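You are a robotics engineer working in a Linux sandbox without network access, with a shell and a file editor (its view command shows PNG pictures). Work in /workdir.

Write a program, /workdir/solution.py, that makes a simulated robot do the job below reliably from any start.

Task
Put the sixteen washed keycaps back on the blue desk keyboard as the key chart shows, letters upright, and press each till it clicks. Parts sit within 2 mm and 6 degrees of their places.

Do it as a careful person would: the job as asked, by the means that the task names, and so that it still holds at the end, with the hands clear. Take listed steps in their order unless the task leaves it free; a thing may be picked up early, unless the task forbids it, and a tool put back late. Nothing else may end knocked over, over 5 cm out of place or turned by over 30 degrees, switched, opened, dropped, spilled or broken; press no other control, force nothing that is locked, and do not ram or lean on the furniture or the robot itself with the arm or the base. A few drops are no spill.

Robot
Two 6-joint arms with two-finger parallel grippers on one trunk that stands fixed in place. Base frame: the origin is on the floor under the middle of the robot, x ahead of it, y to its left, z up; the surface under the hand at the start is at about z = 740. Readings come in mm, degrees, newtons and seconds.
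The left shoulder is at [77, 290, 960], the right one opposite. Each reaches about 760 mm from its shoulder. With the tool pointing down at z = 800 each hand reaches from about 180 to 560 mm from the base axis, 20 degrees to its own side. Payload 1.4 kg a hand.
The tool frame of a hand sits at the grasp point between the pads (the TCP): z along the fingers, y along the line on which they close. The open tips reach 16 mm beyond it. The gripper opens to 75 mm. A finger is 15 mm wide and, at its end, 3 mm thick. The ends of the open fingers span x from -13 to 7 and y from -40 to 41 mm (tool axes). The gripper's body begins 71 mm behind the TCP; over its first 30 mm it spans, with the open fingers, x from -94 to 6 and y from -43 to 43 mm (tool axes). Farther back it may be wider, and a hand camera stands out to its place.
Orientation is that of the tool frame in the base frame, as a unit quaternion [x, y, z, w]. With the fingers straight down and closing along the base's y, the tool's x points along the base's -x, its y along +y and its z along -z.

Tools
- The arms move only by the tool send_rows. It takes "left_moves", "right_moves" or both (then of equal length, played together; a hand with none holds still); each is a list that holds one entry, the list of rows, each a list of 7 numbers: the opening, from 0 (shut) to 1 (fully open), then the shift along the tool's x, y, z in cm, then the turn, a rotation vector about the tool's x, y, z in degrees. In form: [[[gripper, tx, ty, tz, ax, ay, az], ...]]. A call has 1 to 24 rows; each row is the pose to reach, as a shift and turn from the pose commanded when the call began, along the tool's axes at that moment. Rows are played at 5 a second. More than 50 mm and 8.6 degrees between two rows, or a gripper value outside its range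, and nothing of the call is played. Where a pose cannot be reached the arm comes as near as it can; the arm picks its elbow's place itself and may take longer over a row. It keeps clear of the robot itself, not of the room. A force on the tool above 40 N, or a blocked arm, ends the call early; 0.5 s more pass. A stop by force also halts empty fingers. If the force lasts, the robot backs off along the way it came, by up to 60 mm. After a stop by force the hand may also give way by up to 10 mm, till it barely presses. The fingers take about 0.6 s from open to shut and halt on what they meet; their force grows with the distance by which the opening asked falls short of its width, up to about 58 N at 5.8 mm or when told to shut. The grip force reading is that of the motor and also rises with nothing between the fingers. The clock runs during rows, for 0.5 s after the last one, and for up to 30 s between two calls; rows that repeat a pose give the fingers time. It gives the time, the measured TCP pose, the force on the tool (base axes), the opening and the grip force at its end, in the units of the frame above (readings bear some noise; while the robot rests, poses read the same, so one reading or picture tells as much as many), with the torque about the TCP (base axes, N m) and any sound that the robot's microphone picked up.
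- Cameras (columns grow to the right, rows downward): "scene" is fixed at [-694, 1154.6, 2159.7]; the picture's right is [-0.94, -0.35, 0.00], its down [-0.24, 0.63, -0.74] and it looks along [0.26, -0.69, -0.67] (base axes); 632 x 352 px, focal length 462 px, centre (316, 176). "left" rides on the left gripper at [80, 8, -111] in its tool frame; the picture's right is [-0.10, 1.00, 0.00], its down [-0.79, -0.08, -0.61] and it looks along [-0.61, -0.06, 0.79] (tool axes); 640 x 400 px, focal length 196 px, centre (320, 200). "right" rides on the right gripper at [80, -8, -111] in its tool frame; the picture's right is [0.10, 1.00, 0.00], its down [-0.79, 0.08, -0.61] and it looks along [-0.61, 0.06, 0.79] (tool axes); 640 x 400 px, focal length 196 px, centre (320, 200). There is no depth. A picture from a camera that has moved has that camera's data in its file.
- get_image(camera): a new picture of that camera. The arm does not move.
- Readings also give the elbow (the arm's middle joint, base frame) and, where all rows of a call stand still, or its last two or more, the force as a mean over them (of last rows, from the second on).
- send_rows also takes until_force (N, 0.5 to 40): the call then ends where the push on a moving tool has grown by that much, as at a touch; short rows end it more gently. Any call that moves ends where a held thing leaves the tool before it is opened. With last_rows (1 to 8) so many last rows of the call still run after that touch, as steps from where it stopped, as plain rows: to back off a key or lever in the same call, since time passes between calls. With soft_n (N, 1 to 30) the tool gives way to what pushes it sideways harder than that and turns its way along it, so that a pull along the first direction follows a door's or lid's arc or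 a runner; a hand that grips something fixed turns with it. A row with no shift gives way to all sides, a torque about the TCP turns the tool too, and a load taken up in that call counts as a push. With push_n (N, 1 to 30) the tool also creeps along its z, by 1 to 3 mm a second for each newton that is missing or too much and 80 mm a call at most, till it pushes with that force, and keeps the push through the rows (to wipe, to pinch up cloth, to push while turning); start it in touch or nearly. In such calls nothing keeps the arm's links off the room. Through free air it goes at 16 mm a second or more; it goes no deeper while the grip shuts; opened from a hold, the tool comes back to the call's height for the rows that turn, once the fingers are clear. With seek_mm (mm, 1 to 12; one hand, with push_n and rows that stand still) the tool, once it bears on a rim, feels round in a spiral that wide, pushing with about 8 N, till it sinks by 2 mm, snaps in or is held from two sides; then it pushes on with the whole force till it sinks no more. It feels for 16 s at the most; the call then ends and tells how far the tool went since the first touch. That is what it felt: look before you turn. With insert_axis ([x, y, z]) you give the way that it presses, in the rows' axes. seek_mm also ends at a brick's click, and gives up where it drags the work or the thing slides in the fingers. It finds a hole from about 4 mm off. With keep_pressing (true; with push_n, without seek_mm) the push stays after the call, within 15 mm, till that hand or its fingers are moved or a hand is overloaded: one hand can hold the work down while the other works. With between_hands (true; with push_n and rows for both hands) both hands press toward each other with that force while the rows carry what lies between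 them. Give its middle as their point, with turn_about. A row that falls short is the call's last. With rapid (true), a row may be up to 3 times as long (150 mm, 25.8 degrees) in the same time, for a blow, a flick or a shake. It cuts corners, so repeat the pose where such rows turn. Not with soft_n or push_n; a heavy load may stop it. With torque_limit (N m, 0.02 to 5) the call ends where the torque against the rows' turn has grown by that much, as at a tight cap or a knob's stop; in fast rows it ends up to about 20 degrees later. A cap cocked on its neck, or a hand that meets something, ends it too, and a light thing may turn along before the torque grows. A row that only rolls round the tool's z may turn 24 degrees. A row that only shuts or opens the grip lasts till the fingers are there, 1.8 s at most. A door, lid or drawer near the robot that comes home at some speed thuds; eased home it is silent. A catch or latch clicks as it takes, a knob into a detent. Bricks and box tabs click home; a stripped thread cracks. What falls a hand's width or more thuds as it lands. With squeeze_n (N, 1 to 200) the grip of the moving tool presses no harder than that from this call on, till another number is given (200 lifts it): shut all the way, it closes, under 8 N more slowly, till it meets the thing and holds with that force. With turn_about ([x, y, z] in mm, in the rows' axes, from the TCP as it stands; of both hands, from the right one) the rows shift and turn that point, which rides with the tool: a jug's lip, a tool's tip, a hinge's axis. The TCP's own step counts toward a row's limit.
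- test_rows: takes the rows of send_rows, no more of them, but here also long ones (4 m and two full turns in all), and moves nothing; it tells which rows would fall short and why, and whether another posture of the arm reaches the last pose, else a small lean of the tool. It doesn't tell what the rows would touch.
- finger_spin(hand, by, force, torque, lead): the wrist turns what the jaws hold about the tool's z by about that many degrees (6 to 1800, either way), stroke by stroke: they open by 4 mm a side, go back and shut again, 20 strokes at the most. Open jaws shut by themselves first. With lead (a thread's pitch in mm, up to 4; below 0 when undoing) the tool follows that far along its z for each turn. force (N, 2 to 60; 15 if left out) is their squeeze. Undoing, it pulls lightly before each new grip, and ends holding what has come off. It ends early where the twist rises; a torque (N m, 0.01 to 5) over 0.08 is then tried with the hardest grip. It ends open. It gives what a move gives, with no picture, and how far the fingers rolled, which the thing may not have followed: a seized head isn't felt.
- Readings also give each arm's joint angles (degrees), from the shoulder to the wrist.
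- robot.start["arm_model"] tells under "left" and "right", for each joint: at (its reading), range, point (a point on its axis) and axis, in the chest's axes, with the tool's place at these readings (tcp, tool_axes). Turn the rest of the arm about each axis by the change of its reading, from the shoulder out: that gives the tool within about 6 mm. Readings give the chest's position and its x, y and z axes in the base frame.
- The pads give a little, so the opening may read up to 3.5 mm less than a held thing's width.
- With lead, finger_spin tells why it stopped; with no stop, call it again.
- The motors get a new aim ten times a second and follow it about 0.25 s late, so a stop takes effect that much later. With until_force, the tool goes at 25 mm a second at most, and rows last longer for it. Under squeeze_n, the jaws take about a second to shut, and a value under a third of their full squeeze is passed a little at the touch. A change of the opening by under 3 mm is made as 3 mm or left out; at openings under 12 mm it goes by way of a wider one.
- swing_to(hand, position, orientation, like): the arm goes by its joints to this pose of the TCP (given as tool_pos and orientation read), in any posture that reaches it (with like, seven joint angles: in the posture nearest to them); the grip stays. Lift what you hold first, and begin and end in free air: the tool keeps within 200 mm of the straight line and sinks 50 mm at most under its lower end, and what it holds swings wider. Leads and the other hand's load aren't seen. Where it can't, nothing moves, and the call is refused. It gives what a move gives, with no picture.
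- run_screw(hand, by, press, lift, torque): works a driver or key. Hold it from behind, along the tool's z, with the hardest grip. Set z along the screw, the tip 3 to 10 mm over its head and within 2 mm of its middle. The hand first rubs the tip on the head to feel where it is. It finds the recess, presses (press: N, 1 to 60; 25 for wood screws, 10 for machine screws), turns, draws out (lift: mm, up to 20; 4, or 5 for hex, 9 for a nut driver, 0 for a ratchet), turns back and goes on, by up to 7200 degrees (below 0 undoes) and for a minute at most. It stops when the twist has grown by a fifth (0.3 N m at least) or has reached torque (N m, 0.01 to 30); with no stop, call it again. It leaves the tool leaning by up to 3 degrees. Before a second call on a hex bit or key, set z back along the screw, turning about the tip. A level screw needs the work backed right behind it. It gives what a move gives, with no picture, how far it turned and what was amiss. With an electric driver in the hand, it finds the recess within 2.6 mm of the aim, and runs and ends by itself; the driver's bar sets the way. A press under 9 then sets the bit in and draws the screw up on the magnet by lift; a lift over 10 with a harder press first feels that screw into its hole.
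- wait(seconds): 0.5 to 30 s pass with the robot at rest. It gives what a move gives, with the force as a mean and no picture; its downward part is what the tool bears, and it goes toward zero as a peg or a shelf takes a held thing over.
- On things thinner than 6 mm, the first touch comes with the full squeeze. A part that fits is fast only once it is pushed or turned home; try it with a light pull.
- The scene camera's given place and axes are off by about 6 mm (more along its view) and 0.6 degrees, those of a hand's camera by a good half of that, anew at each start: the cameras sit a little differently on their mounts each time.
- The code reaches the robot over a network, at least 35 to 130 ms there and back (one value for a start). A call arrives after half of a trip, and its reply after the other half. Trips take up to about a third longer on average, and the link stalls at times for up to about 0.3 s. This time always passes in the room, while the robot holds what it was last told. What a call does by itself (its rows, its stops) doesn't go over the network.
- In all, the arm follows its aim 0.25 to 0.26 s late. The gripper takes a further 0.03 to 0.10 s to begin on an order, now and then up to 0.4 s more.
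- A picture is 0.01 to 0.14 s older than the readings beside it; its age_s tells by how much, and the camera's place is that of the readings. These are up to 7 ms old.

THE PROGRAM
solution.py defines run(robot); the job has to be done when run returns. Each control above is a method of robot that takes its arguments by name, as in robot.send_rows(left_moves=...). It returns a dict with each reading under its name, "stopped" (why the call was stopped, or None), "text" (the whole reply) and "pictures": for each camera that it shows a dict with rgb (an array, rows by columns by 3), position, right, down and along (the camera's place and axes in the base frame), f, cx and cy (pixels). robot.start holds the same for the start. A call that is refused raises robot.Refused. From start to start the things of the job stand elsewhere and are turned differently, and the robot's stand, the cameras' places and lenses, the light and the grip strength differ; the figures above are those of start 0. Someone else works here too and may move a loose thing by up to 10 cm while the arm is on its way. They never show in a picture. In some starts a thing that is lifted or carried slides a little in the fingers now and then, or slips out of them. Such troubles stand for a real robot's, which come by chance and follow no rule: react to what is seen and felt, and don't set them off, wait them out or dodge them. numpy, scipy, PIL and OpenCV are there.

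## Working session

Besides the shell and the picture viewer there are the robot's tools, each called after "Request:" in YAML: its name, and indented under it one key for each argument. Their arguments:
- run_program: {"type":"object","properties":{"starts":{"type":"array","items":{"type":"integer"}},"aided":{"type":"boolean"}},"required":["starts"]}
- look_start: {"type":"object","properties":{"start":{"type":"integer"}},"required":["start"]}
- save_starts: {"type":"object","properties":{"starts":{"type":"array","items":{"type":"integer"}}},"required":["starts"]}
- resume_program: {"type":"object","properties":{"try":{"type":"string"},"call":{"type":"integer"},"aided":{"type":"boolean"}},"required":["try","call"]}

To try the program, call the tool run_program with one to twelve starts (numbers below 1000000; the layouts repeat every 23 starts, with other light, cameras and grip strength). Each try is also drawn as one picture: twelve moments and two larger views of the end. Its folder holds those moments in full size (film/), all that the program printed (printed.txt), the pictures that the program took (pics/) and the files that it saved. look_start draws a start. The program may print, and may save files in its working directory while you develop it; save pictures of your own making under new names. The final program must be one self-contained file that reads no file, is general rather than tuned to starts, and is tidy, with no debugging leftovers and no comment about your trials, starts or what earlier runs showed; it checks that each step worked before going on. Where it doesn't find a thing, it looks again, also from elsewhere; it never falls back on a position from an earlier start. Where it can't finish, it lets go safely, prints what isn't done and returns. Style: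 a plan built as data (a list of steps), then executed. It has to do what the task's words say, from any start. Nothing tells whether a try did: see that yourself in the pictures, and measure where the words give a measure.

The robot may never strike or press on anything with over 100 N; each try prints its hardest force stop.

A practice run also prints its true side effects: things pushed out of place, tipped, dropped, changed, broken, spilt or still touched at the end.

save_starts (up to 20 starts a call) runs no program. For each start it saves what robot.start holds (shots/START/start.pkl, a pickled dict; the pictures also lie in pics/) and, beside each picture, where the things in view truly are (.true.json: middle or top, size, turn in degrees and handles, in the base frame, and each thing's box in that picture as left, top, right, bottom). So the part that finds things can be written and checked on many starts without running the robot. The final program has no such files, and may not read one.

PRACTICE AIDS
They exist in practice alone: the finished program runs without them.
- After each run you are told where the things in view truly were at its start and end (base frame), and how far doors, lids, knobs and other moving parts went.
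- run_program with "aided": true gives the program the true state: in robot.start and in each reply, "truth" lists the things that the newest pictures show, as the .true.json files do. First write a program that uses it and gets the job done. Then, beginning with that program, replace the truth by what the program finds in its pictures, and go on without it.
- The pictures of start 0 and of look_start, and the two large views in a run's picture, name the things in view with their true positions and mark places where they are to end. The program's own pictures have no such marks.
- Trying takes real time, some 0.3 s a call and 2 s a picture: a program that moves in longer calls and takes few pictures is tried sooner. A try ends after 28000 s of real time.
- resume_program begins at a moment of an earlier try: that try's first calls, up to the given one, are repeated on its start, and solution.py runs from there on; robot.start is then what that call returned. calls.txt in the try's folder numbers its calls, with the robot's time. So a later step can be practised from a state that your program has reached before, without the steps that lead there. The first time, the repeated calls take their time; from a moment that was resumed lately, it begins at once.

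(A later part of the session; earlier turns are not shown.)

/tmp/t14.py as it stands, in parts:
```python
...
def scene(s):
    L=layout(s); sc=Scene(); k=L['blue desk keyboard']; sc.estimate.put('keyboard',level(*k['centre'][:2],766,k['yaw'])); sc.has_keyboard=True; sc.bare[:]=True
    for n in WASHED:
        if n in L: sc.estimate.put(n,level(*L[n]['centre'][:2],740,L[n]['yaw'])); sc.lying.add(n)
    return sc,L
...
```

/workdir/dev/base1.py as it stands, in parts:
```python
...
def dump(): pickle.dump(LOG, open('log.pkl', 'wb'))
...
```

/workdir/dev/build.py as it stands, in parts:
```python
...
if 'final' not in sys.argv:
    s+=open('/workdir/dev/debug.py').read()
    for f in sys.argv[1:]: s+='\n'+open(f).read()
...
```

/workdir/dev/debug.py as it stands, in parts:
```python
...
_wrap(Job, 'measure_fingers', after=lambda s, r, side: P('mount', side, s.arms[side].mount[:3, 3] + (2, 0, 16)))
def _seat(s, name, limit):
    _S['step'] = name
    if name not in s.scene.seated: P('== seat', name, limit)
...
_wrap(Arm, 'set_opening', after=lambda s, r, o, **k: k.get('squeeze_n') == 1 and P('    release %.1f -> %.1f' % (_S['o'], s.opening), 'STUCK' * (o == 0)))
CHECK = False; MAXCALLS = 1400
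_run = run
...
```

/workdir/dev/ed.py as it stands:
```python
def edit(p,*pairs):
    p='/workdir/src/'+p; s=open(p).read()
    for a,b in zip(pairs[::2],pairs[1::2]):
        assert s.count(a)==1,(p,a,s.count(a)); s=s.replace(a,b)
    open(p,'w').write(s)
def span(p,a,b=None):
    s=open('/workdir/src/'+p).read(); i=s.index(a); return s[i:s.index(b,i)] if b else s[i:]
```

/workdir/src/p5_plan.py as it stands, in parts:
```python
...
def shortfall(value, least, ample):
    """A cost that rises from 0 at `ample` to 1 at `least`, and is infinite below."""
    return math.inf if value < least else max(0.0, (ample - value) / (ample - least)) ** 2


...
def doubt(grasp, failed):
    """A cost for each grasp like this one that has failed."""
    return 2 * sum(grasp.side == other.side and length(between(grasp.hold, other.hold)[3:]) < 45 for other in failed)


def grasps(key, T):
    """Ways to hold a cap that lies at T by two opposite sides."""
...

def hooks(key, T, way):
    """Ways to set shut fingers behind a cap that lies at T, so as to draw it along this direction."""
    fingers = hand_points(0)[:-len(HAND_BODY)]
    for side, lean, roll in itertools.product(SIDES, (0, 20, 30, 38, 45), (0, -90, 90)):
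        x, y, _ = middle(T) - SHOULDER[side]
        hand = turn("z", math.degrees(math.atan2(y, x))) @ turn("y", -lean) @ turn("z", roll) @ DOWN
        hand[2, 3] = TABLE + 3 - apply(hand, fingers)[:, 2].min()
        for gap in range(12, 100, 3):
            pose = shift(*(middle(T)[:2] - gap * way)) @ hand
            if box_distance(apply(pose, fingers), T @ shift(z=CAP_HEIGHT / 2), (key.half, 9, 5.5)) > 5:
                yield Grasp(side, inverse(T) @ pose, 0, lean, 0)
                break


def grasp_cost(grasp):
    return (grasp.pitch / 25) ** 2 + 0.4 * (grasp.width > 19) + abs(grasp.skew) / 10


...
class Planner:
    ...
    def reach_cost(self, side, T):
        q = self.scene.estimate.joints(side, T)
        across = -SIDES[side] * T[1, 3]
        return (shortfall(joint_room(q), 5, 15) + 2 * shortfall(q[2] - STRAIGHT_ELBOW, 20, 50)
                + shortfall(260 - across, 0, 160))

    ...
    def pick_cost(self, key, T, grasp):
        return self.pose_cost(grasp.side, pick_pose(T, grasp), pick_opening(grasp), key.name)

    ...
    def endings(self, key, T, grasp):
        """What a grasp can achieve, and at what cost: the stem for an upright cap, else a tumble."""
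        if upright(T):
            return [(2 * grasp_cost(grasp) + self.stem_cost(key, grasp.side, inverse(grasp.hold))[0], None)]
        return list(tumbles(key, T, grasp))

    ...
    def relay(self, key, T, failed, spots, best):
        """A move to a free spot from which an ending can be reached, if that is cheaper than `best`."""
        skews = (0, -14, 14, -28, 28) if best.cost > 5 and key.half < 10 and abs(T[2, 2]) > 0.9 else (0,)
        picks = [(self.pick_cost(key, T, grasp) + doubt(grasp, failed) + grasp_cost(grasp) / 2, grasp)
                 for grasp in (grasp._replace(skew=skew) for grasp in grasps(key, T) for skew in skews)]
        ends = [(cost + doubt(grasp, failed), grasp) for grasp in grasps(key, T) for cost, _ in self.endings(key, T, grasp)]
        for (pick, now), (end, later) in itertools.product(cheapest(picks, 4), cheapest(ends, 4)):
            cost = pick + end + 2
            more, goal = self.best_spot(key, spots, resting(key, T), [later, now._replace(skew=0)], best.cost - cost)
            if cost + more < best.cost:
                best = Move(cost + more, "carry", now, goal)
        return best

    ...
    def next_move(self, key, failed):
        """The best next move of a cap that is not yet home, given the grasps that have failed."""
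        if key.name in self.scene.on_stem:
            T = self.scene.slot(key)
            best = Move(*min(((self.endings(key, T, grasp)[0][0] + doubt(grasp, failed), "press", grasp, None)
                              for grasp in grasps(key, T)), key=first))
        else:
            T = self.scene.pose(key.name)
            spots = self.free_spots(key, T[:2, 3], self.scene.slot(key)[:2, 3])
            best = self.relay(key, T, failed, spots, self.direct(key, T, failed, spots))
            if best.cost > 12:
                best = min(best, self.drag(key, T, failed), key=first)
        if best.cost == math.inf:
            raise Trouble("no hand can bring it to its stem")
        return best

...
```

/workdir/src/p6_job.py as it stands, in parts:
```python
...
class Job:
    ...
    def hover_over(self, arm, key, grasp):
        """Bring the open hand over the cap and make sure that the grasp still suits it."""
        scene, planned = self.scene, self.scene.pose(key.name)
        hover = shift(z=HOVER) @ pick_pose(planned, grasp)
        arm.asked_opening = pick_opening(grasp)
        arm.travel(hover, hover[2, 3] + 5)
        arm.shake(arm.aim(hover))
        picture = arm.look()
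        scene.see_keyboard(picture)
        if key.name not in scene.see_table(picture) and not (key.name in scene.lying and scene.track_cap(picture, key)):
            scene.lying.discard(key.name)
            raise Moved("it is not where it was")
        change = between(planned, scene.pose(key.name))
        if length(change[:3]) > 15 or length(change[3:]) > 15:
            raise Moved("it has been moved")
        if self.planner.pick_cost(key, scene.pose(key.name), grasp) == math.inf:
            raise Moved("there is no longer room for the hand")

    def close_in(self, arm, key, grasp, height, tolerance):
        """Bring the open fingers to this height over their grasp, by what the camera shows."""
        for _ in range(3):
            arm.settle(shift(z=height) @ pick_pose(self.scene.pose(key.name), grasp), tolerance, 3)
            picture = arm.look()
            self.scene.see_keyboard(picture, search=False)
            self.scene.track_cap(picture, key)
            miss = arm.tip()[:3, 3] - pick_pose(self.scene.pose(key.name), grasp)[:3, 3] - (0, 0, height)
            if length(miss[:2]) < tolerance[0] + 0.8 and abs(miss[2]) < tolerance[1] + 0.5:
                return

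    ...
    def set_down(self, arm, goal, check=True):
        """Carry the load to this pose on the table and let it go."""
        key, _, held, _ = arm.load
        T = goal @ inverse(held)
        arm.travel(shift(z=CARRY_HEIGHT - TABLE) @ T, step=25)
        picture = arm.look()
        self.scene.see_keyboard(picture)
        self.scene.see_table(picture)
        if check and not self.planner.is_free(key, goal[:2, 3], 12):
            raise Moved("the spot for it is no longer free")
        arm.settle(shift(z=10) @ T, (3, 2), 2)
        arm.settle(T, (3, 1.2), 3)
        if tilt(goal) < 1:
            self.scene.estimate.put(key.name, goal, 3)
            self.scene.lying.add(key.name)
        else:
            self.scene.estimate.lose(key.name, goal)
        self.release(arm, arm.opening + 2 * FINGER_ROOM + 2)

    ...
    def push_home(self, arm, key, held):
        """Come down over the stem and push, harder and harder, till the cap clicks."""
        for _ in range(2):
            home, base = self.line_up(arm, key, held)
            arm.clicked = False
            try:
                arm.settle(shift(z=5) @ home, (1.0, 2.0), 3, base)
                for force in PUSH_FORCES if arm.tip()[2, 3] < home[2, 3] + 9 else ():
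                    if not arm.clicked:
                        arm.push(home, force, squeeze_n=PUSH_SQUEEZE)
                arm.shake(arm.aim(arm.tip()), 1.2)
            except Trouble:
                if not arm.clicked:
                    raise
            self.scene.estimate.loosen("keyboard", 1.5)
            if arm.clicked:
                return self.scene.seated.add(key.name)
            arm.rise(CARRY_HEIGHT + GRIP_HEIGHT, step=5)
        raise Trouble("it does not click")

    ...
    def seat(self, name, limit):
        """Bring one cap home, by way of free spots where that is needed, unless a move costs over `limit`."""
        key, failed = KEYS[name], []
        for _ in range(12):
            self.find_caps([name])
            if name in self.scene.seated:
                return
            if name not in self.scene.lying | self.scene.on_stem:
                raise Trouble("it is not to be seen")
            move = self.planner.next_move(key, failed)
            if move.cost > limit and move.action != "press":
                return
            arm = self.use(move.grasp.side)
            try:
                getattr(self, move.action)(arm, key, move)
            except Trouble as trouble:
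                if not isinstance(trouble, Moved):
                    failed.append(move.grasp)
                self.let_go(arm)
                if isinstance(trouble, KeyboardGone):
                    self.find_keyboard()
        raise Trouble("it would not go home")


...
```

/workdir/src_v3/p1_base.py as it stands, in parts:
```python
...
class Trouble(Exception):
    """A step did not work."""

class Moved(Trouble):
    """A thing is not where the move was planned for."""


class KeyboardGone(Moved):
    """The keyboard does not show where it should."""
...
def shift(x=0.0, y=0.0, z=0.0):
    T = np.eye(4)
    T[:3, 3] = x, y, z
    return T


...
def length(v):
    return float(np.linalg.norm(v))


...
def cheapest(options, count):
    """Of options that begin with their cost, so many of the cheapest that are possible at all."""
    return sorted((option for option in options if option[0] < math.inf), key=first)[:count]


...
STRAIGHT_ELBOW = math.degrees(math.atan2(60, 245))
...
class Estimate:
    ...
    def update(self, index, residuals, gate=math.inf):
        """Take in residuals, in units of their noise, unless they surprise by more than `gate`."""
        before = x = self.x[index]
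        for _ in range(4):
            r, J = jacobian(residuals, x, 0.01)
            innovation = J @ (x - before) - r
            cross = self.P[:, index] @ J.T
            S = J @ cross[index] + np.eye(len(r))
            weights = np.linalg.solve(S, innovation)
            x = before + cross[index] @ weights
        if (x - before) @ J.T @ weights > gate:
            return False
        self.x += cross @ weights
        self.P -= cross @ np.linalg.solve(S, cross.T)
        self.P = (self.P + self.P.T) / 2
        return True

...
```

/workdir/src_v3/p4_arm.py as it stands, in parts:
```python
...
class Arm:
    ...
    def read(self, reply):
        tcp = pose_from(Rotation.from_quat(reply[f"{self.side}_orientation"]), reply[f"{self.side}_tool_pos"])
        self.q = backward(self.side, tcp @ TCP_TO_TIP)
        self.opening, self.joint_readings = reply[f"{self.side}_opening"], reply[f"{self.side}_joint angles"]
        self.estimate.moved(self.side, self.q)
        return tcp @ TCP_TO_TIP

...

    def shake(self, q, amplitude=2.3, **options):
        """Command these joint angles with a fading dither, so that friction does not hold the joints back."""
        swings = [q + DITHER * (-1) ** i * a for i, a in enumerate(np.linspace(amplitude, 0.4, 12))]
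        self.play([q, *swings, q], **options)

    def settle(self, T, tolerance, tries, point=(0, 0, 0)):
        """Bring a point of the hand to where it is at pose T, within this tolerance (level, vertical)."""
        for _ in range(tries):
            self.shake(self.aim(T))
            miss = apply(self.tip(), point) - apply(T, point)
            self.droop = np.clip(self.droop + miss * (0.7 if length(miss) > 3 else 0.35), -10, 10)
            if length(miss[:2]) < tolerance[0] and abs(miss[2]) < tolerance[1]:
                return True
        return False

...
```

```bash
cd /workdir && python3 - <<'E'
exec(open('dev/ed.py').read())
edit('p4_arm.py',"def shake(self, q, amplitude=2.3, **options):","def shake(self, q, amplitude=1.9, **options):",
"""            self.droop = np.clip(self.droop + miss * (0.7 if length(miss) > 3 else 0.35), -10, 10)
""","""            gain = np.interp(self.q[2], (50, 70), (0.25, 0.7 if length(miss) > 3 else 0.35))  # a straight arm scatters
            self.droop = np.clip(self.droop + gain * miss, -10, 10)
""")
edit('p5_plan.py',"2 * shortfall(q[2] - STRAIGHT_ELBOW, 20, 50)","4 * shortfall(q[2] - STRAIGHT_ELBOW, 20, 58)")
edit('p6_job.py',"grasp), tolerance, 3)","grasp), tolerance, 6)",
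"""        for _ in range(3):
            self.close_in(arm, key, grasp, 0, (1.2, 1.0))""","""        for _ in range(4):
            self.close_in(arm, key, grasp, 0, (1.2, 0.9))""",
"arm.settle(shift(z=5) @ home, (1.0, 2.0), 3, base)","arm.settle(shift(z=5) @ home, (1.0, 2.5), 4, base)",
"arm.settle(T, (3, 1.2), 3)","arm.settle(T, (3, 1.5), 4)")
E
cat src/p2_vision.py
```

```text
# ---------------------------------------------------------------- pictures

# A finger's end and a generous hull of the whole finger, in the tip's axes with y from its pad.
FINGER_END = np.array([(5, 0, 0), (5, 2.6, 0), (-6, 0, 0), (-6, 2.6, 0),
                       (5, 0, -20), (5, 6.3, -20), (-20, 0, -20), (-20, 6.3, -20)], float)
FINGER_HULL = np.r_[FINGER_END, box((5, -70), (0, 32), (-75,))]
GRIPPER_IN_PICTURE = np.array([(220, 272), (440, 255), (448, 345), (410, 400), (245, 400), (220, 350)])
CAP_FACES = ((4, 5, 6, 7), (0, 1, 5, 4), (1, 2, 6, 5), (2, 3, 7, 6), (3, 0, 4, 7), (3, 2, 1, 0))


def cover(corners, pixels, blur):
    """How much of each pixel the convex hull of the corners covers."""
    a = corners[cv2.convexHull(corners.astype(np.float32), returnPoints=False)[:, 0]]
    edges = np.roll(a, -1, 0) - a
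    normals = np.c_[-edges[:, 1], edges[:, 0]] / np.maximum(np.linalg.norm(edges, axis=1), 1e-9)[:, None]
    return ndtr((pixels @ normals.T - (a * normals).sum(1)) / blur).prod(1)


class Picture:
    """A hand camera's picture with the posture, the opening and the load at which it was taken."""

    def __init__(self, data, side, q, opening, mount, load=None):
        self.side, self.q, self.opening, self.mount, self.load = side, q, opening, mount, load
        self.f, self.centre = data["f"], np.array([data["cx"], data["cy"]]) - 0.5
        self.rgb = np.asarray(data["rgb"], np.float32)
        self.grey = cv2.cvtColor(self.rgb, cv2.COLOR_RGB2GRAY)
        red, cyan = self.rgb[..., 0], self.rgb[..., 1:].mean(2)
        table = (red < 0.7 * cyan) & (cyan > 25)
        table_red = np.median(red[table] / cyan[table]) if table.any() else 0.45
        self.table_level = float(np.median(cyan[table])) if table.any() else 70.0
        self.warmth = red - np.float32(table_red) * cyan  # nil on the table, in light or shade

    def warm(self):
        """A mask of the pixels that are not of the table's colour."""
        return (cv2.GaussianBlur(self.warmth, (0, 0), 0.8) > 0.17 * self.table_level).astype(np.uint8)

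    def project(self, T, points):
        """The pixels of points given in a frame whose pose in the camera's frame is T."""
        p = apply(T, points)
        return p[..., :2] / np.maximum(p[..., 2:], 1.0) * self.f + self.centre

    def homography(self, T):
        """From x, y in the frame T to pixels."""
        K = np.array([[self.f, 0, self.centre[0]], [0, self.f, self.centre[1]], [0, 0, 1]])
        return K @ T[:3, [0, 1, 3]]

    def on_plane(self, T, pixels):
        """Where pixels lie in the x, y plane of the frame T."""
        p = np.c_[pixels, np.ones(len(pixels))] @ np.linalg.inv(self.homography(T)).T
        return p[:, :2] / np.maximum(p[:, 2:], 1e-6)

    def rectify(self, image, T, half, scale):
        """The x, y plane of the frame T as seen from above, to `half` from its origin."""
        w, h = (2 * round(extent * scale) + 1 for extent in half)
        grid = np.array([[1, 0, (1 - w) / 2], [0, -1, (h - 1) / 2], [0, 0, scale]])
        return cv2.warpPerspective(image, self.homography(T) @ grid, (w, h),
                                   flags=cv2.INTER_CUBIC | cv2.WARP_INVERSE_MAP)

    def sharpness(self, T):
        """Pixels a millimetre at the origin of T, in the direction in which there are fewest."""
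        p = self.project(T, [(0, 0, 0), (1, 0, 0), (0, 1, 0)])
        return np.linalg.svd(p[1:] - p[0], compute_uv=False)[1] if T[2, 3] > 20 else 0.0

    def shows(self, T, mask, sharpness):
        """Whether the origin of T lies within the mask and is at least this sharp."""
        u, v = self.project(T, (0, 0, 0)).round().astype(int)
        return 0 <= u < mask.shape[1] and 0 <= v < mask.shape[0] and mask[v, u] and self.sharpness(T) >= sharpness

    def finger(self, shape, sign, mount=None):
        points = (shape + (0, self.opening / 2, 0)) * (1, sign, 1)
        return self.project(inverse(self.mount if mount is None else mount), points)

    def outline(self, T, corners):
        """A mask of the convex hull of these corners."""
        mask = np.zeros(self.grey.shape, np.uint8)
        if apply(T, corners)[:, 2].max() > 20:
            hull = cv2.convexHull(np.clip(self.project(T, corners) * 8, -1e6, 1e6).round().astype(np.int32))
            cv2.fillConvexPoly(mask, hull, 1, shift=3)
        return mask

    def open_view(self, margin=2):
        """A mask of the pixels that the hand and its load do not hide."""
        hand = np.zeros(self.grey.shape, np.uint8)
        if self.load:
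            hand = grow(self.outline(inverse(self.mount) @ self.load.pose, cap_corners(self.load.key, 2)), 4)
        cv2.fillConvexPoly(hand, GRIPPER_IN_PICTURE, 1)
        for shape, sign in itertools.product((FINGER_END, FINGER_HULL[4:]), (1, -1)):
            cv2.fillConvexPoly(hand, cv2.convexHull(self.finger(shape, sign).round().astype(np.int32)), 1)
        hand[[0, -1], :] = hand[:, [0, -1]] = 1
        return 1 - grow(hand, margin)


def grow(mask, pixels):
    return cv2.dilate(mask, cv2.getStructuringElement(cv2.MORPH_ELLIPSE, (2 * pixels + 1,) * 2))


def pixels_of(mask):
    v, u = np.nonzero(mask)
    return np.c_[u, v]


def fit_mount(pictures):
    """The camera's pose at the tip, from the fingers' outlines against the table, or None."""
    def misfit(picture, sign, pixels, values, mount, blur):
        finger = cover(picture.finger(FINGER_END, sign, mount), pixels, blur)
        layers = np.c_[finger, (1 - finger)[:, None] * np.c_[np.ones(len(pixels)), pixels - pixels.mean(0)]]
        return (values - layers @ np.linalg.lstsq(layers, values, rcond=None)[0]) / 0.05

    def window(picture, sign, mount):
        u, v = picture.finger(FINGER_END, sign, mount)[:2].mean(0).round().astype(int)
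        red, cyan = picture.rgb[..., 0], picture.rgb[..., 1:].mean(2)
        grey = np.median(cyan[330:390, 290:350]) / np.median(red[330:390, 290:350])
        pixels = box(range(u - 12, u + 13), range(v - 8, v + 15), (0,))[:, :2].astype(int)
        values = (cyan - grey * red)[pixels[:, 1], pixels[:, 0]]  # nil on the grey fingers
        return picture, sign, pixels, values / max(np.percentile(values, 70), 5.0)

    mount = pictures[0].mount
    fingers = list(itertools.product(pictures, (1, -1)))
    for blur, worst in ((3.0, math.inf), (1.4, 0.3), (1.4, 0.25)):
        windows = [window(picture, sign, mount) for picture, sign in fingers]
        x, _ = robust_fit(lambda x: np.concatenate([misfit(*w, shift(*x) @ mount, blur) for w in windows]), [5] * 3)
        mount = shift(*x) @ mount
        fingers = [w[:2] for w in windows if np.log1p((misfit(*w, mount, 1.4) / 2) ** 2).mean() < worst]
        places = [sign * picture.opening / 2 for picture, sign in fingers]
        if len(places) < 4 or np.ptp(places) < 55:
            return None
    return mount


# ---------------------------------------------------------------- seeing the keyboard

def keyboard_guesses(picture, camera, missing):
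    """Poses at which a rough drawing of the keyboard matches the picture, best first."""
    scale, half = 0.25, (480, 480)
    drawing = np.zeros((141, 329), np.float32)
    drawing[16:125, 15:314] = 0.15
    for key in KEYS.values():
        if key.name not in missing:
            u, v = round(164 + key.x), round(70 - key.y)
            drawing[v - 8:v + 9, u - int(key.half) + 1:u + int(key.half)] = 0.4 if key.colour == "grey" else 1.0
    drawing = cv2.resize(cv2.GaussianBlur(drawing, (0, 0), 4), None, fx=scale, fy=scale, interpolation=cv2.INTER_AREA)
    warmth = cv2.GaussianBlur(picture.warmth * picture.open_view(), (0, 0), 1.5) / picture.table_level
    found = []
    for yaw in range(0, 360, 4):
        frame = level(400, 0, KEY_TOPS, yaw)
        view = picture.rectify(warmth, inverse(camera) @ frame, half, scale)
        noise = np.float32(np.indices(view.shape).sum(0) % 2 * 0.1)  # keeps blank regions from matching
        _, score, _, (u, v) = cv2.minMaxLoc(cv2.matchTemplate(view + noise, drawing, cv2.TM_CCOEFF_NORMED))
        x, y = (np.array([u, v]) + (np.array(drawing.shape) - view.shape)[::-1] / 2) / scale
        found.append((score, frame @ shift(x, -y)))
    guesses = []
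    for score, T in sorted(found, key=lambda f: -f[0]):
        if score > 0.45 and all(length(between(T, other)) > 25 for other in guesses):
            guesses.append(T)
    return guesses[:4]


def detail(image):
    """An image at the sheet's scale without its slow changes of light, and without its rim."""
    return (image - cv2.GaussianBlur(image, (0, 0), 1.5 * SHEET_SCALE, borderType=cv2.BORDER_REPLICATE))[2:-2, 2:-2]


def find_legend(picture, top, key, reach):
    """How well the key's legend matches within `reach` of the middle of the frame `top`, and where."""
    half = np.array(key.legend.shape[::-1]) // 2 / SHEET_SCALE + reach
    view = picture.rectify(picture.grey, top, half, SHEET_SCALE)
    legend = -key.legend if key.colour == "cream" else key.legend
    in_shade = detail(np.log(np.maximum(view, 0) + 8)), detail(legend)
    scores = max((cv2.matchTemplate(*pair, cv2.TM_CCOEFF_NORMED) for pair in ((view, legend), in_shade)), key=np.max)
    _, best, _, (u, v) = cv2.minMaxLoc(scores)
    if not (0 < u < scores.shape[1] - 1 and 0 < v < scores.shape[0] - 1):
        return 0.0, np.zeros(2)

    def peak(a, b, c):
        return (a - c) / min(2 * (a - 2 * b + c), -1e-6)

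    x = u + peak(*scores[v, u - 1:u + 2]) - (scores.shape[1] - 1) / 2
    y = v + peak(*scores[v - 1:v + 2, u]) - (scores.shape[0] - 1) / 2
    return best, np.array([x, -y]) / SHEET_SCALE


def locate_keyboard(picture, T, missing, reach):
    """Match the keys' legends near the keyboard's pose T in the camera's frame.

    Gives the keys' middles and their pixels, or None.
    """
    visible = picture.open_view(8)
    for reach, slack in ((reach, 0.25 * reach), (3.5, 0.8), (2.0, 0.5)):
        points, found, tried = [], [], 0
        for key in KEYS.values():
            top = T @ shift(key.x, key.y)
            if key.legend is None or key.name in missing or not picture.shows(top, visible, 0.55):
                continue
            score, offset = find_legend(picture, top, key, reach)
            tried += 1
            if score > 0.7:
                points.append((key.x, key.y, 0))
                found.append((key.x + offset[0], key.y + offset[1], 0))
        if len(points) < 3:
            return None
        points, found = np.array(points), np.array(found)
        model = cv2.estimateAffine2D if len(points) > 7 else cv2.estimateAffinePartial2D
        agree = model(points[:, :2].copy(), found[:, :2].copy(), ransacReprojThreshold=slack)[1].ravel() > 0
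        if agree.sum() < max(3, 0.3 * len(points)):
            return None
        points, pixels = points[agree], picture.project(T, found[agree])
        x, _ = robust_fit(lambda x: (picture.project(T @ nudge(x), points) - pixels).ravel() / 0.25, [20] * 3 + [3] * 3)
        T = T @ nudge(x)
    good = np.linalg.norm(picture.project(T, points) - pixels, axis=1) < 0.6
    return (points[good], pixels[good]) if good.sum() >= max(3, 0.65 * tried) else None


# ---------------------------------------------------------------- seeing the caps

def cap_layers(picture, key, T, pixels, legend):
    """What share of each pixel the background, each visible face and the print of a cap have."""
    corners, eye = cap_corners(key, 0.1), inverse(T)[:3, 3]
    uv = picture.project(T, corners)
    faces = np.zeros((len(pixels), 8))
    for i, face in enumerate(CAP_FACES):
        a, b, c = corners[list(face[:3])]
        if np.cross(b - a, c - b) @ (eye - a) > 0:
            faces[:, i] = cover(uv[list(face)], pixels, 0.9)
    whole = cover(uv, pixels, 0.9)
    faces *= (whole / np.maximum(faces.sum(1), 1e-9))[:, None]
    if eye[2] > CAP_HEIGHT and key.legend is not None:
        x, y = picture.on_plane(T @ shift(z=CAP_HEIGHT), pixels).T * SHEET_SCALE
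        if legend:
            h, w = key.legend.shape
            faces[:, 6] = map_coordinates(key.legend, [(h - 1) / 2 - y, (w - 1) / 2 + x], order=1)
        else:
            faces[:, 6] = ndtr(key.half - 5.5 - np.abs(x) / SHEET_SCALE) * ndtr(3.5 - np.abs(y) / SHEET_SCALE)
    elif eye[2] < 0:
        faces[:, 6] = cover(picture.project(T, cap_corners(key, -1.3)[:4]), pixels, 0.9)
    faces[:, 7] = 1 - whole
    return faces


def fit_cap(picture, key, T, mask, freedom, legend=True, rounds=8):
    """Fit a cap's shape to the masked pixels, from its pose T in the camera's frame: cost and pose.

    Each row of `freedom` is a shift and turn in the cap's axes by which it may well differ from T.
    """
    pixels = pixels_of(mask)
    if len(pixels) < 20:
        return math.inf, T
    values = picture.warmth[pixels[:, 1], pixels[:, 0]].astype(float)
    brightest = max(np.percentile(values, 90), 10.0)
    values /= brightest
    usual = np.array([1, 0.6, 0.6, 0.6, 0.6, 0.6, 0, 0])
    trust = np.diag([0.5, 2, 2, 2, 2, 2, 0.1, 300])
    noise = math.hypot(0.06, 2.5 / brightest)
    spread = np.linalg.norm(freedom, axis=1)
    ways = np.asarray(freedom) / spread[:, None]

    def residuals(x):
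        layers = cap_layers(picture, key, T @ nudge(x @ ways), pixels, legend)
        shades = np.linalg.solve(layers.T @ layers + trust, layers.T @ values + trust @ usual)
        return (values - layers @ shades) / noise

    x, cost = robust_fit(residuals, spread, rounds)
    return cost, T @ nudge(x @ ways)


def read_cap(picture, T, keys):
    """Which of these keys an upright cap is and how it is turned: (score, key, pose), best first."""
    readings = []
    for key in keys:
        for yaw in range(0, 360, 90 if key.half < 10 else 180):
            pose = T @ turn("z", yaw)
            readings.append((find_legend(picture, pose @ shift(z=CAP_HEIGHT), key, 1.3)[0], key, pose))
    return sorted(readings, key=lambda r: -r[0])



def hollowness(picture, key, T):
    """By what share the middle of a cap's base is darker than its rim."""
    def warmth(inset):
        corners = cap_corners(key, -inset)[:4]
        ring = np.linspace(corners, np.roll(corners, 1, 0), 8).reshape(-1, 3)
        return map_coordinates(picture.warmth, picture.project(T, ring).T[::-1], order=1)

    return 1 - np.median(warmth(4.5)) / max(np.percentile(warmth(0.8), 35), 1.0)
```

```bash
cd /workdir && python3 - <<'E'
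exec(open('dev/ed.py').read())
edit('p1_base.py','''class Moved(Trouble):
    """A thing is not where the move was planned for."""


class KeyboardGone(Moved):''','class KeyboardGone(Trouble):')
for p in ('p4_arm.py','p6_job.py'):
    s=open('src/'+p).read().replace('raise Moved(','raise Trouble('); open('src/'+p,'w').write(s)
edit('p6_job.py',"""                if not isinstance(trouble, Moved):
                    failed.append(move.grasp)
""","""                failed.append(move.grasp)
""")
edit('p5_plan.py',
span('p5_plan.py',"        skews = (0, -14","        ends = [(cost"),
"""        picks = [(self.pick_cost(key, T, grasp) + doubt(grasp, failed) + grasp_cost(grasp) / 2, grasp)
                 for grasp in itertools.chain(grasps(key, T), rough_grasps(key, T) if best.cost > 5 else ())]
""",
"def hooks(key, T, way):",
'''def rough_grasps(key, T):
    """Grasps that only serve to carry a cap: askew on a small one, off the middle of a long one."""
    for grasp in grasps(key, T) if abs(T[2, 2]) > 0.9 else ():
        if key.half < 10:
            yield from (grasp._replace(skew=skew) for skew in (-14, 14, -28, 28))
        elif grasp.width < 19:
            yield from (grasp._replace(hold=shift(share * key.half) @ grasp.hold) for share in (-0.35, 0.35, -0.7, 0.7))


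def hooks(key, T, way):''',
"    return (grasp.pitch / 25) ** 2 + 0.4 * (grasp.width > 19) + abs(grasp.skew) / 10",
"    off_middle = max(abs(grasp.hold[0, 3]) - 10, 0) if grasp.width else 0\n    return (grasp.pitch / 25) ** 2 + 0.4 * (grasp.width > 19) + abs(grasp.skew) / 10 + off_middle / 10",
"            if best.cost > 12:\n","            if best.cost > 12 and any(cheapest(self.endings(key, T, grasp), 1) for grasp in grasps(key, T)):\n")
s=open('dev/debug.py').read()
s=s.replace("def _seat(s, name, limit):\n","def _dump(s, r, names):\n    if len(names) > 1: _pk.dump({k: (v.__dict__ if k == 'estimate' else v) for k, v in s.scene.__dict__.items()}, open('scene.pkl', 'wb'))\n_wrap(Job, 'find_caps', after=_dump)\ndef _seat(s, name, limit):\n")
s=s.replace("MAXCALLS = 1400","MAXCALLS = 1500")
open('dev/debug.py','w').write(s)
E
grep -n "Moved" src/*.py dev/sum.py dev/debug.py; cat dev/sum.py; python3 dev/t6.py 2>&1 | grep -E "DRAG|FAIL" | cut -c1-250; python3 dev/build.py
```

```text
import sys,re,collections
for d in sys.argv[1:]:
    L=open(f'/workdir/runs/{d}/out.txt').read().split('\n'); print('=====',d, L[-2][-80:])
    line=''; views=0; easy=0
    for l in L:
        m=re.match(r'\[(\d+) (\d+)s\] *(.*)',l)
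        if not m:
            if l: print(l[:200])
            continue
        n,t=m[1],m[3]
        if t.startswith('view'): views+=1; continue
        if t.startswith(('== seat','pick','X','OK')) and views: line+=' v%d'%views; views=0
        if t.startswith('== seat'):
            if re.fullmatch(r'\w+@\d+: [lr]-?\d+(>put [lr]-?\d+)?>ins OK',line): easy+=1
            elif ' ' in line.strip(): print(line)
            line='%s@%s:'%(t.split()[2],n)
        elif t.startswith('pick'): w=t.split(); line+=' '+w[2][0]+w[3][1:]+(w[4] if w[4]!='s0' else '')+('' if w[-1]=='0' else 't'+w[-1])
        elif t.startswith('set down'): line+='>put'
        elif t.startswith('insert'): line+='>ins'
        elif t.startswith(('press','drag','sight')): line+='>'+t.split()[0]
        elif t.startswith('OK'): line+=' OK'
        elif t.startswith('X'):
            w=t.split(); s=' '.join(w[3:])
            for a,b in (('slipped','SLIP'),('has been moved','mv'),('it is not where','gone'),('does not click','NOCLICK'),('come to rest','NOREST'),('legend','LEGEND'),('slid in','SLID'),('keyboard is not','KBD'),('no good grip','GRIP'),('got away','AWAY'),('not to be seen','UNSEEN'),('no longer free','TAKEN'),('no longer room','ROOM'),('no longer reach','REACH'),('would not go','GIVEUP'),('force','FORCE')):
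                if a in s: s=b
            line+='(%s@%s)'%(s[:40],n) if s not in('mv','gone') else '(%s)'%s
    print(line,'| plain',easy)
16 3s Tab:l27 | Back:r20 | Enter:l12 r-12 | W:r43 | R:r43s14 r-20 | P:r20 | D:r20 | K:r33 r-12 | C:r20 | B:r38 r-12 | M:l12 r-12 | 3:r27 | 7:DRAG[-54.  45.]r45 l47 r20
20 3s Space:DRAG[-66. -24.]l30 l12 | Tab:l27 l12 | Back:r20 | Enter:r38 r-12 | W:r27 | R:l-27 l12 | C:r33 l12 | M:r27 | 3:r27 | 7:r20
1805 lines
```

```bash
cd /workdir && ls && wc -l src/*.py solution.py && ls dev && ls /tmp/a*.py /tmp/t1*.py
```

```text
dev
pics
runs
shots
solution.py
src
src_v1
src_v2
src_v3
start0
v
   339 src/p1_base.py
   284 src/p2_vision.py
   236 src/p3_scene.py
   156 src/p4_arm.py
   278 src/p5_plan.py
   381 src/p6_job.py
  1804 solution.py
  3478 total
base0.py
base1.py
build.py
debug.py
ed.py
exp1.py
fr.py
grips.py
head.py
lay.py
lk.py
load.py
m.py
off.py
rel.py
rel2.py
sh.sh
sheet.png
strip.py
sum.py
t6.py
views.pkl
vis0.py
x1.py
x2.py
x3.py
x4.py
x5.py
x6.py
/tmp/a1.py
/tmp/a2.py
/tmp/a3.py
/tmp/a4.py
/tmp/a5.py
/tmp/t1.py
/tmp/t10.py
/tmp/t11.py
/tmp/t12.py
/tmp/t13.py
/tmp/t14.py
/tmp/t15.py
/tmp/t16.py
/tmp/t17.py
/tmp/t18.py
```

```bash
cd /workdir && cat src/p6_job.py
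```

```text
# ---------------------------------------------------------------- the job

CARRY_SQUEEZE, PUSH_SQUEEZE = 10, 14
PUSH_FORCES = (6, 12, 17, 22, 27)
WIDTH_SLOPE = 5 / 11  # by how much a cap narrows for each millimetre of height
PAD_GIVE = 0.35
SURVEY_SPOTS = [np.array([x, y]) for x in (480, 300, 620) for y in (100, -100, 300, -300)]


class Job:
    """The steps of the plan."""

    def __init__(self, robot):
        self.scene = Scene()
        self.planner = Planner(self.scene)
        self.arms = {side: Arm(robot, side, self.scene.estimate) for side in SIDES}

    # ---- getting about and looking

    def park(self, side):
        arm = self.arms[side]
        if not arm.parked:
            arm.travel(shift(270, 450 * SIDES[side], 950) @ DOWN, 880)
            arm.parked = True

    def use(self, side):
        """This arm, with the other one out of its way."""
        for other in SIDES.keys() - {side}:
            self.park(other)
        return self.arms[side]

    def view(self, side, T):
        """Take in what the camera shows from this pose; tell whether that includes the keyboard."""
        arm = self.use(side)
        arm.asked_opening = FULL_OPENING
        arm.travel(T, TRAVEL_HEIGHT)
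        arm.set_opening(FULL_OPENING)
        picture = arm.look()
        found = self.scene.see_keyboard(picture)
        if self.scene.has_keyboard:
            self.scene.see_table(picture)
        if found:
            self.scene.see_stems(picture)
        return picture, found

    def view_spot(self, spot, height, rank=0, sides=SIDES):
        views = [(cost + self.arms[side].parked, side, T)
                 for cost, side, T in self.planner.viewpoints(spot, height) if side in sides]
        if not views:
            return None, False
        return self.view(*sorted(views, key=first)[rank % len(views)][1:])

    def measure_fingers(self, side):
        """Find where the camera truly sits, from pictures of the fingers against bare table."""
        arm = self.use(side)
        for x, y in ((260, 380), (250, 220), (330, 300), (400, 120), (260, 60), (450, 250)):
            arm.travel(shift(x, y * SIDES[side], 840) @ turn("y", 195), TRAVEL_HEIGHT)
            pictures = []
            for opening in (FULL_OPENING, 58, 42, 26):
                arm.set_opening(opening)
                pictures.append(arm.look())
            mount = fit_mount(pictures)
            if mount is not None:
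                arm.mount = mount
                return
        raise Trouble(f"the {side} fingers do not show clearly")

    def find_keyboard(self):
        last = self.scene.pose("keyboard")[:2, 3] if self.scene.has_keyboard else (420, 0)
        for spot in [last, *SURVEY_SPOTS]:
            picture, found = self.view_spot(spot, 900)
            if found:
                return
            guesses = keyboard_guesses(picture, self.scene.camera(picture), set(WASHED) - self.scene.seated) if picture else []
            if guesses and self.view_spot(guesses[0][:2, 3], 850)[1]:
                return
        raise Trouble("the keyboard is not to be seen")

    def learn_arm(self, side):
        """Look at the keyboard from several postures, which shows the arm's errors."""
        for rank, (along, height) in enumerate(((0, 860), (70, 830), (-70, 830), (0, 900))):
            self.view_spot(apply(self.scene.pose("keyboard"), (along, 0, 0))[:2], height, rank, [side])

    def find_caps(self, names):
        """Look where these caps were last, at what lies unread, and round the table, till they are found."""
        scene = self.scene
        for rank, height in enumerate((820, 810, 840)):
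            visited = []
            while missing := [name for name in names if name not in scene.lying | scene.on_stem | scene.seated]:
                last = [scene.place(name) for name in missing if name in scene.estimate.placed]
                near = last[0] if last else scene.pose("keyboard")[:2, 3]
                unread, others = (sorted(spots, key=lambda spot: length(spot - near)) for spots in (scene.unread, SURVEY_SPOTS))
                views = [(spot, height + 20) for spot in last] + [(spot, height) for spot in unread]
                views += [(spot, height + 60) for spot in others]
                reach = 250 if len(last) == len(missing) else math.inf
                views = [(spot, z) for spot, z in views
                         if length(spot - near) < reach and all(length(spot - other) > 20 for other in visited)]
                if not views:
                    break
                visited.append(views[0][0])
                self.view_spot(*views[0], rank)

    def inspect(self):
        """Make sure that each cap that has clicked shows on its stem, with its legend upright."""
        scene = self.scene
        scene.on_stem -= scene.seated
        for rank, name in itertools.product(range(3), WASHED):
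            if name in scene.seated - scene.on_stem:
                self.view_spot(scene.slot(KEYS[name])[:2, 3], 835, rank)
        scene.seated &= scene.on_stem

    # ---- handling a cap

    def hover_over(self, arm, key, grasp):
        """Bring the open hand over the cap and make sure that the grasp still suits it."""
        scene, planned = self.scene, self.scene.pose(key.name)
        hover = shift(z=HOVER) @ pick_pose(planned, grasp)
        arm.asked_opening = pick_opening(grasp)
        arm.travel(hover, hover[2, 3] + 5)
        arm.shake(arm.aim(hover))
        picture = arm.look()
        scene.see_keyboard(picture)
        if key.name not in scene.see_table(picture) and not (key.name in scene.lying and scene.track_cap(picture, key)):
            scene.lying.discard(key.name)
            raise Trouble("it is not where it was")
        change = between(planned, scene.pose(key.name))
        if length(change[:3]) > 15 or length(change[3:]) > 15:
            raise Trouble("it has been moved")
        if self.planner.pick_cost(key, scene.pose(key.name), grasp) == math.inf:
            raise Trouble("there is no longer room for the hand")

    def close_in(self, arm, key, grasp, height, tolerance):
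        """Bring the open fingers to this height over their grasp, by what the camera shows."""
        for _ in range(3):
            arm.settle(shift(z=height) @ pick_pose(self.scene.pose(key.name), grasp), tolerance, 6)
            picture = arm.look()
            self.scene.see_keyboard(picture, search=False)
            self.scene.track_cap(picture, key)
            miss = arm.tip()[:3, 3] - pick_pose(self.scene.pose(key.name), grasp)[:3, 3] - (0, 0, height)
            if length(miss[:2]) < tolerance[0] + 0.8 and abs(miss[2]) < tolerance[1] + 0.5:
                return

    def grip(self, arm, key, grasp):
        """Shut the fingers on the cap; give its pose in the tip's frame, or None if the grip is a poor one."""
        T = self.scene.pose(key.name)
        hold = inverse(T) @ arm.tip()
        arm.set_opening(0, squeeze_n=CARRY_SQUEEZE)
        arm.set_opening(0)
        height = (grasp.width - arm.opening - PAD_GIVE) / WIDTH_SLOPE
        if not upright(T) or grasp.skew:
            return inverse(grasp.hold) if grasp.width - 4.8 < arm.opening < pick_opening(grasp) - 7.5 else None
        if 1.5 < height < 10:
            self.scene.estimate.feel(arm.side, arm.q, lowest_edge(grasp.pitch), TABLE + height)
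        if abs(height - GRIP_HEIGHT) > 1.4:
            return None
        across = grasp.hold[:3, 1]  # the fingers centre the cap and square it
        hold = turn("z", math.degrees(math.asin(np.cross(hold[:3, 1], across)[2]))) @ hold
        hold[:3, 3] -= across * (across @ hold[:3, 3])
        hold[2, 3] += height - apply(hold, lowest_edge(grasp.pitch))[2]
        return inverse(hold)

    def pick(self, arm, key, grasp):
        """Grip the cap and lift it."""
        self.hover_over(arm, key, grasp)
        self.close_in(arm, key, grasp, 13, (2.0, 2.5))
        for _ in range(4):
            self.close_in(arm, key, grasp, 0, (1.2, 0.9))
            held = self.grip(arm, key, grasp)
            if held is not None:
                break
            arm.set_opening(pick_opening(grasp))
            if not self.scene.track_cap(arm.look(), key):
                self.scene.lying.discard(key.name)
                raise Trouble("it got away from the fingers")
        else:
            raise Trouble("no good grip on it")
        arm.load = Load(key, grasp, held, arm.opening)
        self.scene.lying.discard(key.name)
        arm.rise(arm.tip()[2, 3] + CARRY_HEIGHT - TABLE, step=6)

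    def check_load(self, arm, picture):
        """Make sure that the cap is still held as it was, and note by its legend how it has slid."""
        key, _, held, opening = arm.load
        if abs(arm.opening - opening) > 1.6:
            raise Trouble("it has slid in the fingers")
        top = inverse(arm.mount) @ held @ shift(z=CAP_HEIGHT)
        if key.legend is not None and picture.sharpness(top) > 0.85:
            score, offset = find_legend(picture, top, key, 5)
            along = np.cross(held[1, :3], (0, 0, 1))  # the only level way in which the fingers let it slide
            if score > 0.7:
                arm.load = arm.load._replace(pose=held @ shift(*along * (along[:2] @ offset)))

    def release(self, arm, opening, **options):
        """Set the fingers to this opening and draw them up and out."""
        arm.load = None
        arm.set_opening(opening, **options)
        arm.shake(arm.aim(shift(z=12) @ arm.tip()), 1.2)
        arm.rise(TRAVEL_HEIGHT - 15)

    def withdraw(self, arm):
        """Let go of a seated cap, and make sure that the fingers have come free of the keys."""
        low, shut = arm.tip(), arm.opening
        for opening in (shut + 2.8, 0, shut + 2.8, 0):
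            with contextlib.suppress(Trouble):
                self.release(arm, opening, squeeze_n=1)
            arm.set_opening(shut + 12)
            if arm.opening > shut + 8:
                return
            arm.travel(low, step=5)
        raise Trouble("the fingers are stuck between the keys")

    def set_down(self, arm, goal, check=True):
        """Carry the load to this pose on the table and let it go."""
        key, _, held, _ = arm.load
        T = goal @ inverse(held)
        arm.travel(shift(z=CARRY_HEIGHT - TABLE) @ T, step=25)
        picture = arm.look()
        self.scene.see_keyboard(picture)
        self.scene.see_table(picture)
        if check and not self.planner.is_free(key, goal[:2, 3], 12):
            raise Trouble("the spot for it is no longer free")
        arm.settle(shift(z=10) @ T, (3, 2), 2)
        arm.settle(T, (3, 1.5), 4)
        if tilt(goal) < 1:
            self.scene.estimate.put(key.name, goal, 3)
            self.scene.lying.add(key.name)
        else:
            self.scene.estimate.lose(key.name, goal)
        self.release(arm, arm.opening + 2 * FINGER_ROOM + 2)

    def sight_keyboard(self, arm):
        """Where the fingers hide the keys, look from nearer the keyboard's middle."""
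        board, tip = self.scene.pose("keyboard"), arm.tip()
        in_view = apply(inverse(board), apply(tip, (45, 0, 0)))[:2]
        aside = board[:2, :2] @ (np.clip(in_view, (-95, -20), (95, 20)) - in_view)
        T = shift(*aside, CARRY_HEIGHT + CAP_HEIGHT - tip[2, 3]) @ tip
        if self.planner.reach_cost(arm.side, T) < math.inf:
            arm.travel(T, T[2, 3], step=25)
        if not self.scene.see_keyboard(arm.look()):
            raise KeyboardGone("the keyboard is not where it was")

    def line_up(self, arm, key, held):
        """Bring the hand to just over the cap's stem; give the tip's pose for the cap to be home."""
        scene, low, hidden = self.scene, False, False
        for tries in range(8):
            cost, held = self.planner.stem_cost(key, arm.side, arm.load.pose if arm.load else held)
            if cost == math.inf:
                raise Trouble("the hand can no longer reach the stem")
            home, base = scene.slot(key) @ inverse(held), held[:3, 3]
            over = shift(z=CAP_HEIGHT + 4) @ home
            miss, askew = length((apply(arm.tip(), base) - apply(over, base))[:2]), length(between(arm.tip(), over)[3:])
            if low and miss < 1.2 + 0.15 * tries and askew < 1.6 + 0.25 * tries:
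                return home, base
            low = miss < 12 and askew < 12
            if low:
                arm.settle(over, (0.9, 1.5), 3, base)
            else:
                carry = shift(z=CARRY_HEIGHT - KEY_TOPS - 4) @ over
                arm.travel(carry, carry[2, 3], step=25)
            picture = arm.look()
            if arm.load:
                self.check_load(arm, picture)
            scene.estimate.loosen("keyboard", 0.3)
            if not scene.see_keyboard(picture) and not hidden:
                self.sight_keyboard(arm)
                low, hidden = False, True
        raise Trouble("the hand does not come to rest over the stem")

    def push_home(self, arm, key, held):
        """Come down over the stem and push, harder and harder, till the cap clicks."""
        for _ in range(2):
            home, base = self.line_up(arm, key, held)
            arm.clicked = False
            try:
                arm.settle(shift(z=5) @ home, (1.0, 2.5), 4, base)
                for force in PUSH_FORCES if arm.tip()[2, 3] < home[2, 3] + 9 else ():
                    if not arm.clicked:
                        arm.push(home, force, squeeze_n=PUSH_SQUEEZE)
                arm.shake(arm.aim(arm.tip()), 1.2)
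            except Trouble:
                if not arm.clicked:
                    raise
            self.scene.estimate.loosen("keyboard", 1.5)
            if arm.clicked:
                return self.scene.seated.add(key.name)
            arm.rise(CARRY_HEIGHT + GRIP_HEIGHT, step=5)
        raise Trouble("it does not click")

    # ---- the planner's moves

    def insert(self, arm, key, move):
        """Take the cap to its stem, push it home and let it go."""
        self.pick(arm, key, move.grasp)
        self.push_home(arm, key, arm.load.pose)
        self.withdraw(arm)

    def carry(self, arm, key, move):
        """Take the cap to another place on the table."""
        self.pick(arm, key, move.grasp)
        self.set_down(arm, move.goal)

    def drag(self, arm, key, move):
        """With shut fingers behind it, draw the cap over the table."""
        way = (move.goal - self.scene.pose(key.name))[:2, 3]
        self.hover_over(arm, key, move.grasp)
        for height in (13, 0):
            self.close_in(arm, key, move.grasp, height, (2.0, 1.5))
        start = pick_pose(self.scene.pose(key.name), move.grasp)
        self.scene.lying.discard(key.name)
        self.scene.estimate.lose(key.name, move.goal)
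        for distance in np.linspace(length(way) + 7, 0, 5, endpoint=False)[::-1]:
            arm.settle(shift(*way * distance / length(way)) @ start, (5, 2), 1)
        arm.rise(TRAVEL_HEIGHT - 15)

    def press(self, arm, key, move):
        """With shut fingers, push home a cap that has fallen onto its stem."""
        self.scene.on_stem.discard(key.name)
        arm.set_opening(0)
        self.push_home(arm, key, inverse(shift(z=CAP_HEIGHT - GRIP_HEIGHT) @ move.grasp.hold))
        arm.rise(TRAVEL_HEIGHT - 15)

    def let_go(self, arm):
        """Free the hand; a cap that it still holds goes back on the table."""
        for tries_left in (2, 1, 0):
            if arm.load:
                key, grasp, held, _ = arm.load
                with contextlib.suppress(Trouble):
                    arm.rise(CARRY_HEIGHT + GRIP_HEIGHT)
                    spots = self.planner.free_spots(key, arm.tip()[:2, 3])
                    rest = resting(key, self.scene.pose(key.name))
                    goal = self.planner.best_spot(key, spots, rest, [grasp._replace(skew=0)])[1]
                    self.set_down(arm, self.scene.pose(key.name) if goal is None else goal, tries_left)
        arm.rise(TRAVEL_HEIGHT - 15)

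    def seat(self, name, limit):
        """Bring one cap home, by way of free spots where that is needed, unless a move costs over `limit`."""
        key, failed = KEYS[name], []
        for _ in range(12):
            self.find_caps([name])
            if name in self.scene.seated:
                return
            if name not in self.scene.lying | self.scene.on_stem:
                raise Trouble("it is not to be seen")
            move = self.planner.next_move(key, failed)
            if move.cost > limit and move.action != "press":
                return
            arm = self.use(move.grasp.side)
            try:
                getattr(self, move.action)(arm, key, move)
            except Trouble as trouble:
                failed.append(move.grasp)
                self.let_go(arm)
                if isinstance(trouble, KeyboardGone):
                    self.find_keyboard()
        raise Trouble("it would not go home")


def make_plan():
    """The steps in their order, each a method of Job and its arguments."""
    return [
        *((Job.measure_fingers, side) for side in SIDES),
        (Job.find_keyboard,),
        *((Job.learn_arm, side) for side in SIDES),
        (Job.find_caps, WASHED),
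        *((Job.seat, name, limit) for limit in (3.5, math.inf) for name in WASHED),
        (Job.inspect,),
        *((Job.seat, name, math.inf) for name in WASHED),
        *((Job.park, side) for side in SIDES),
    ]


def run(robot):
    job = Job(robot)
    for step, *arguments in make_plan():
        try:
            step(job, *arguments)
        except Trouble as trouble:
            print(f"{step.__name__} {arguments}: {trouble}")
    print("not done:", [name for name in WASHED if name not in job.scene.seated])
```

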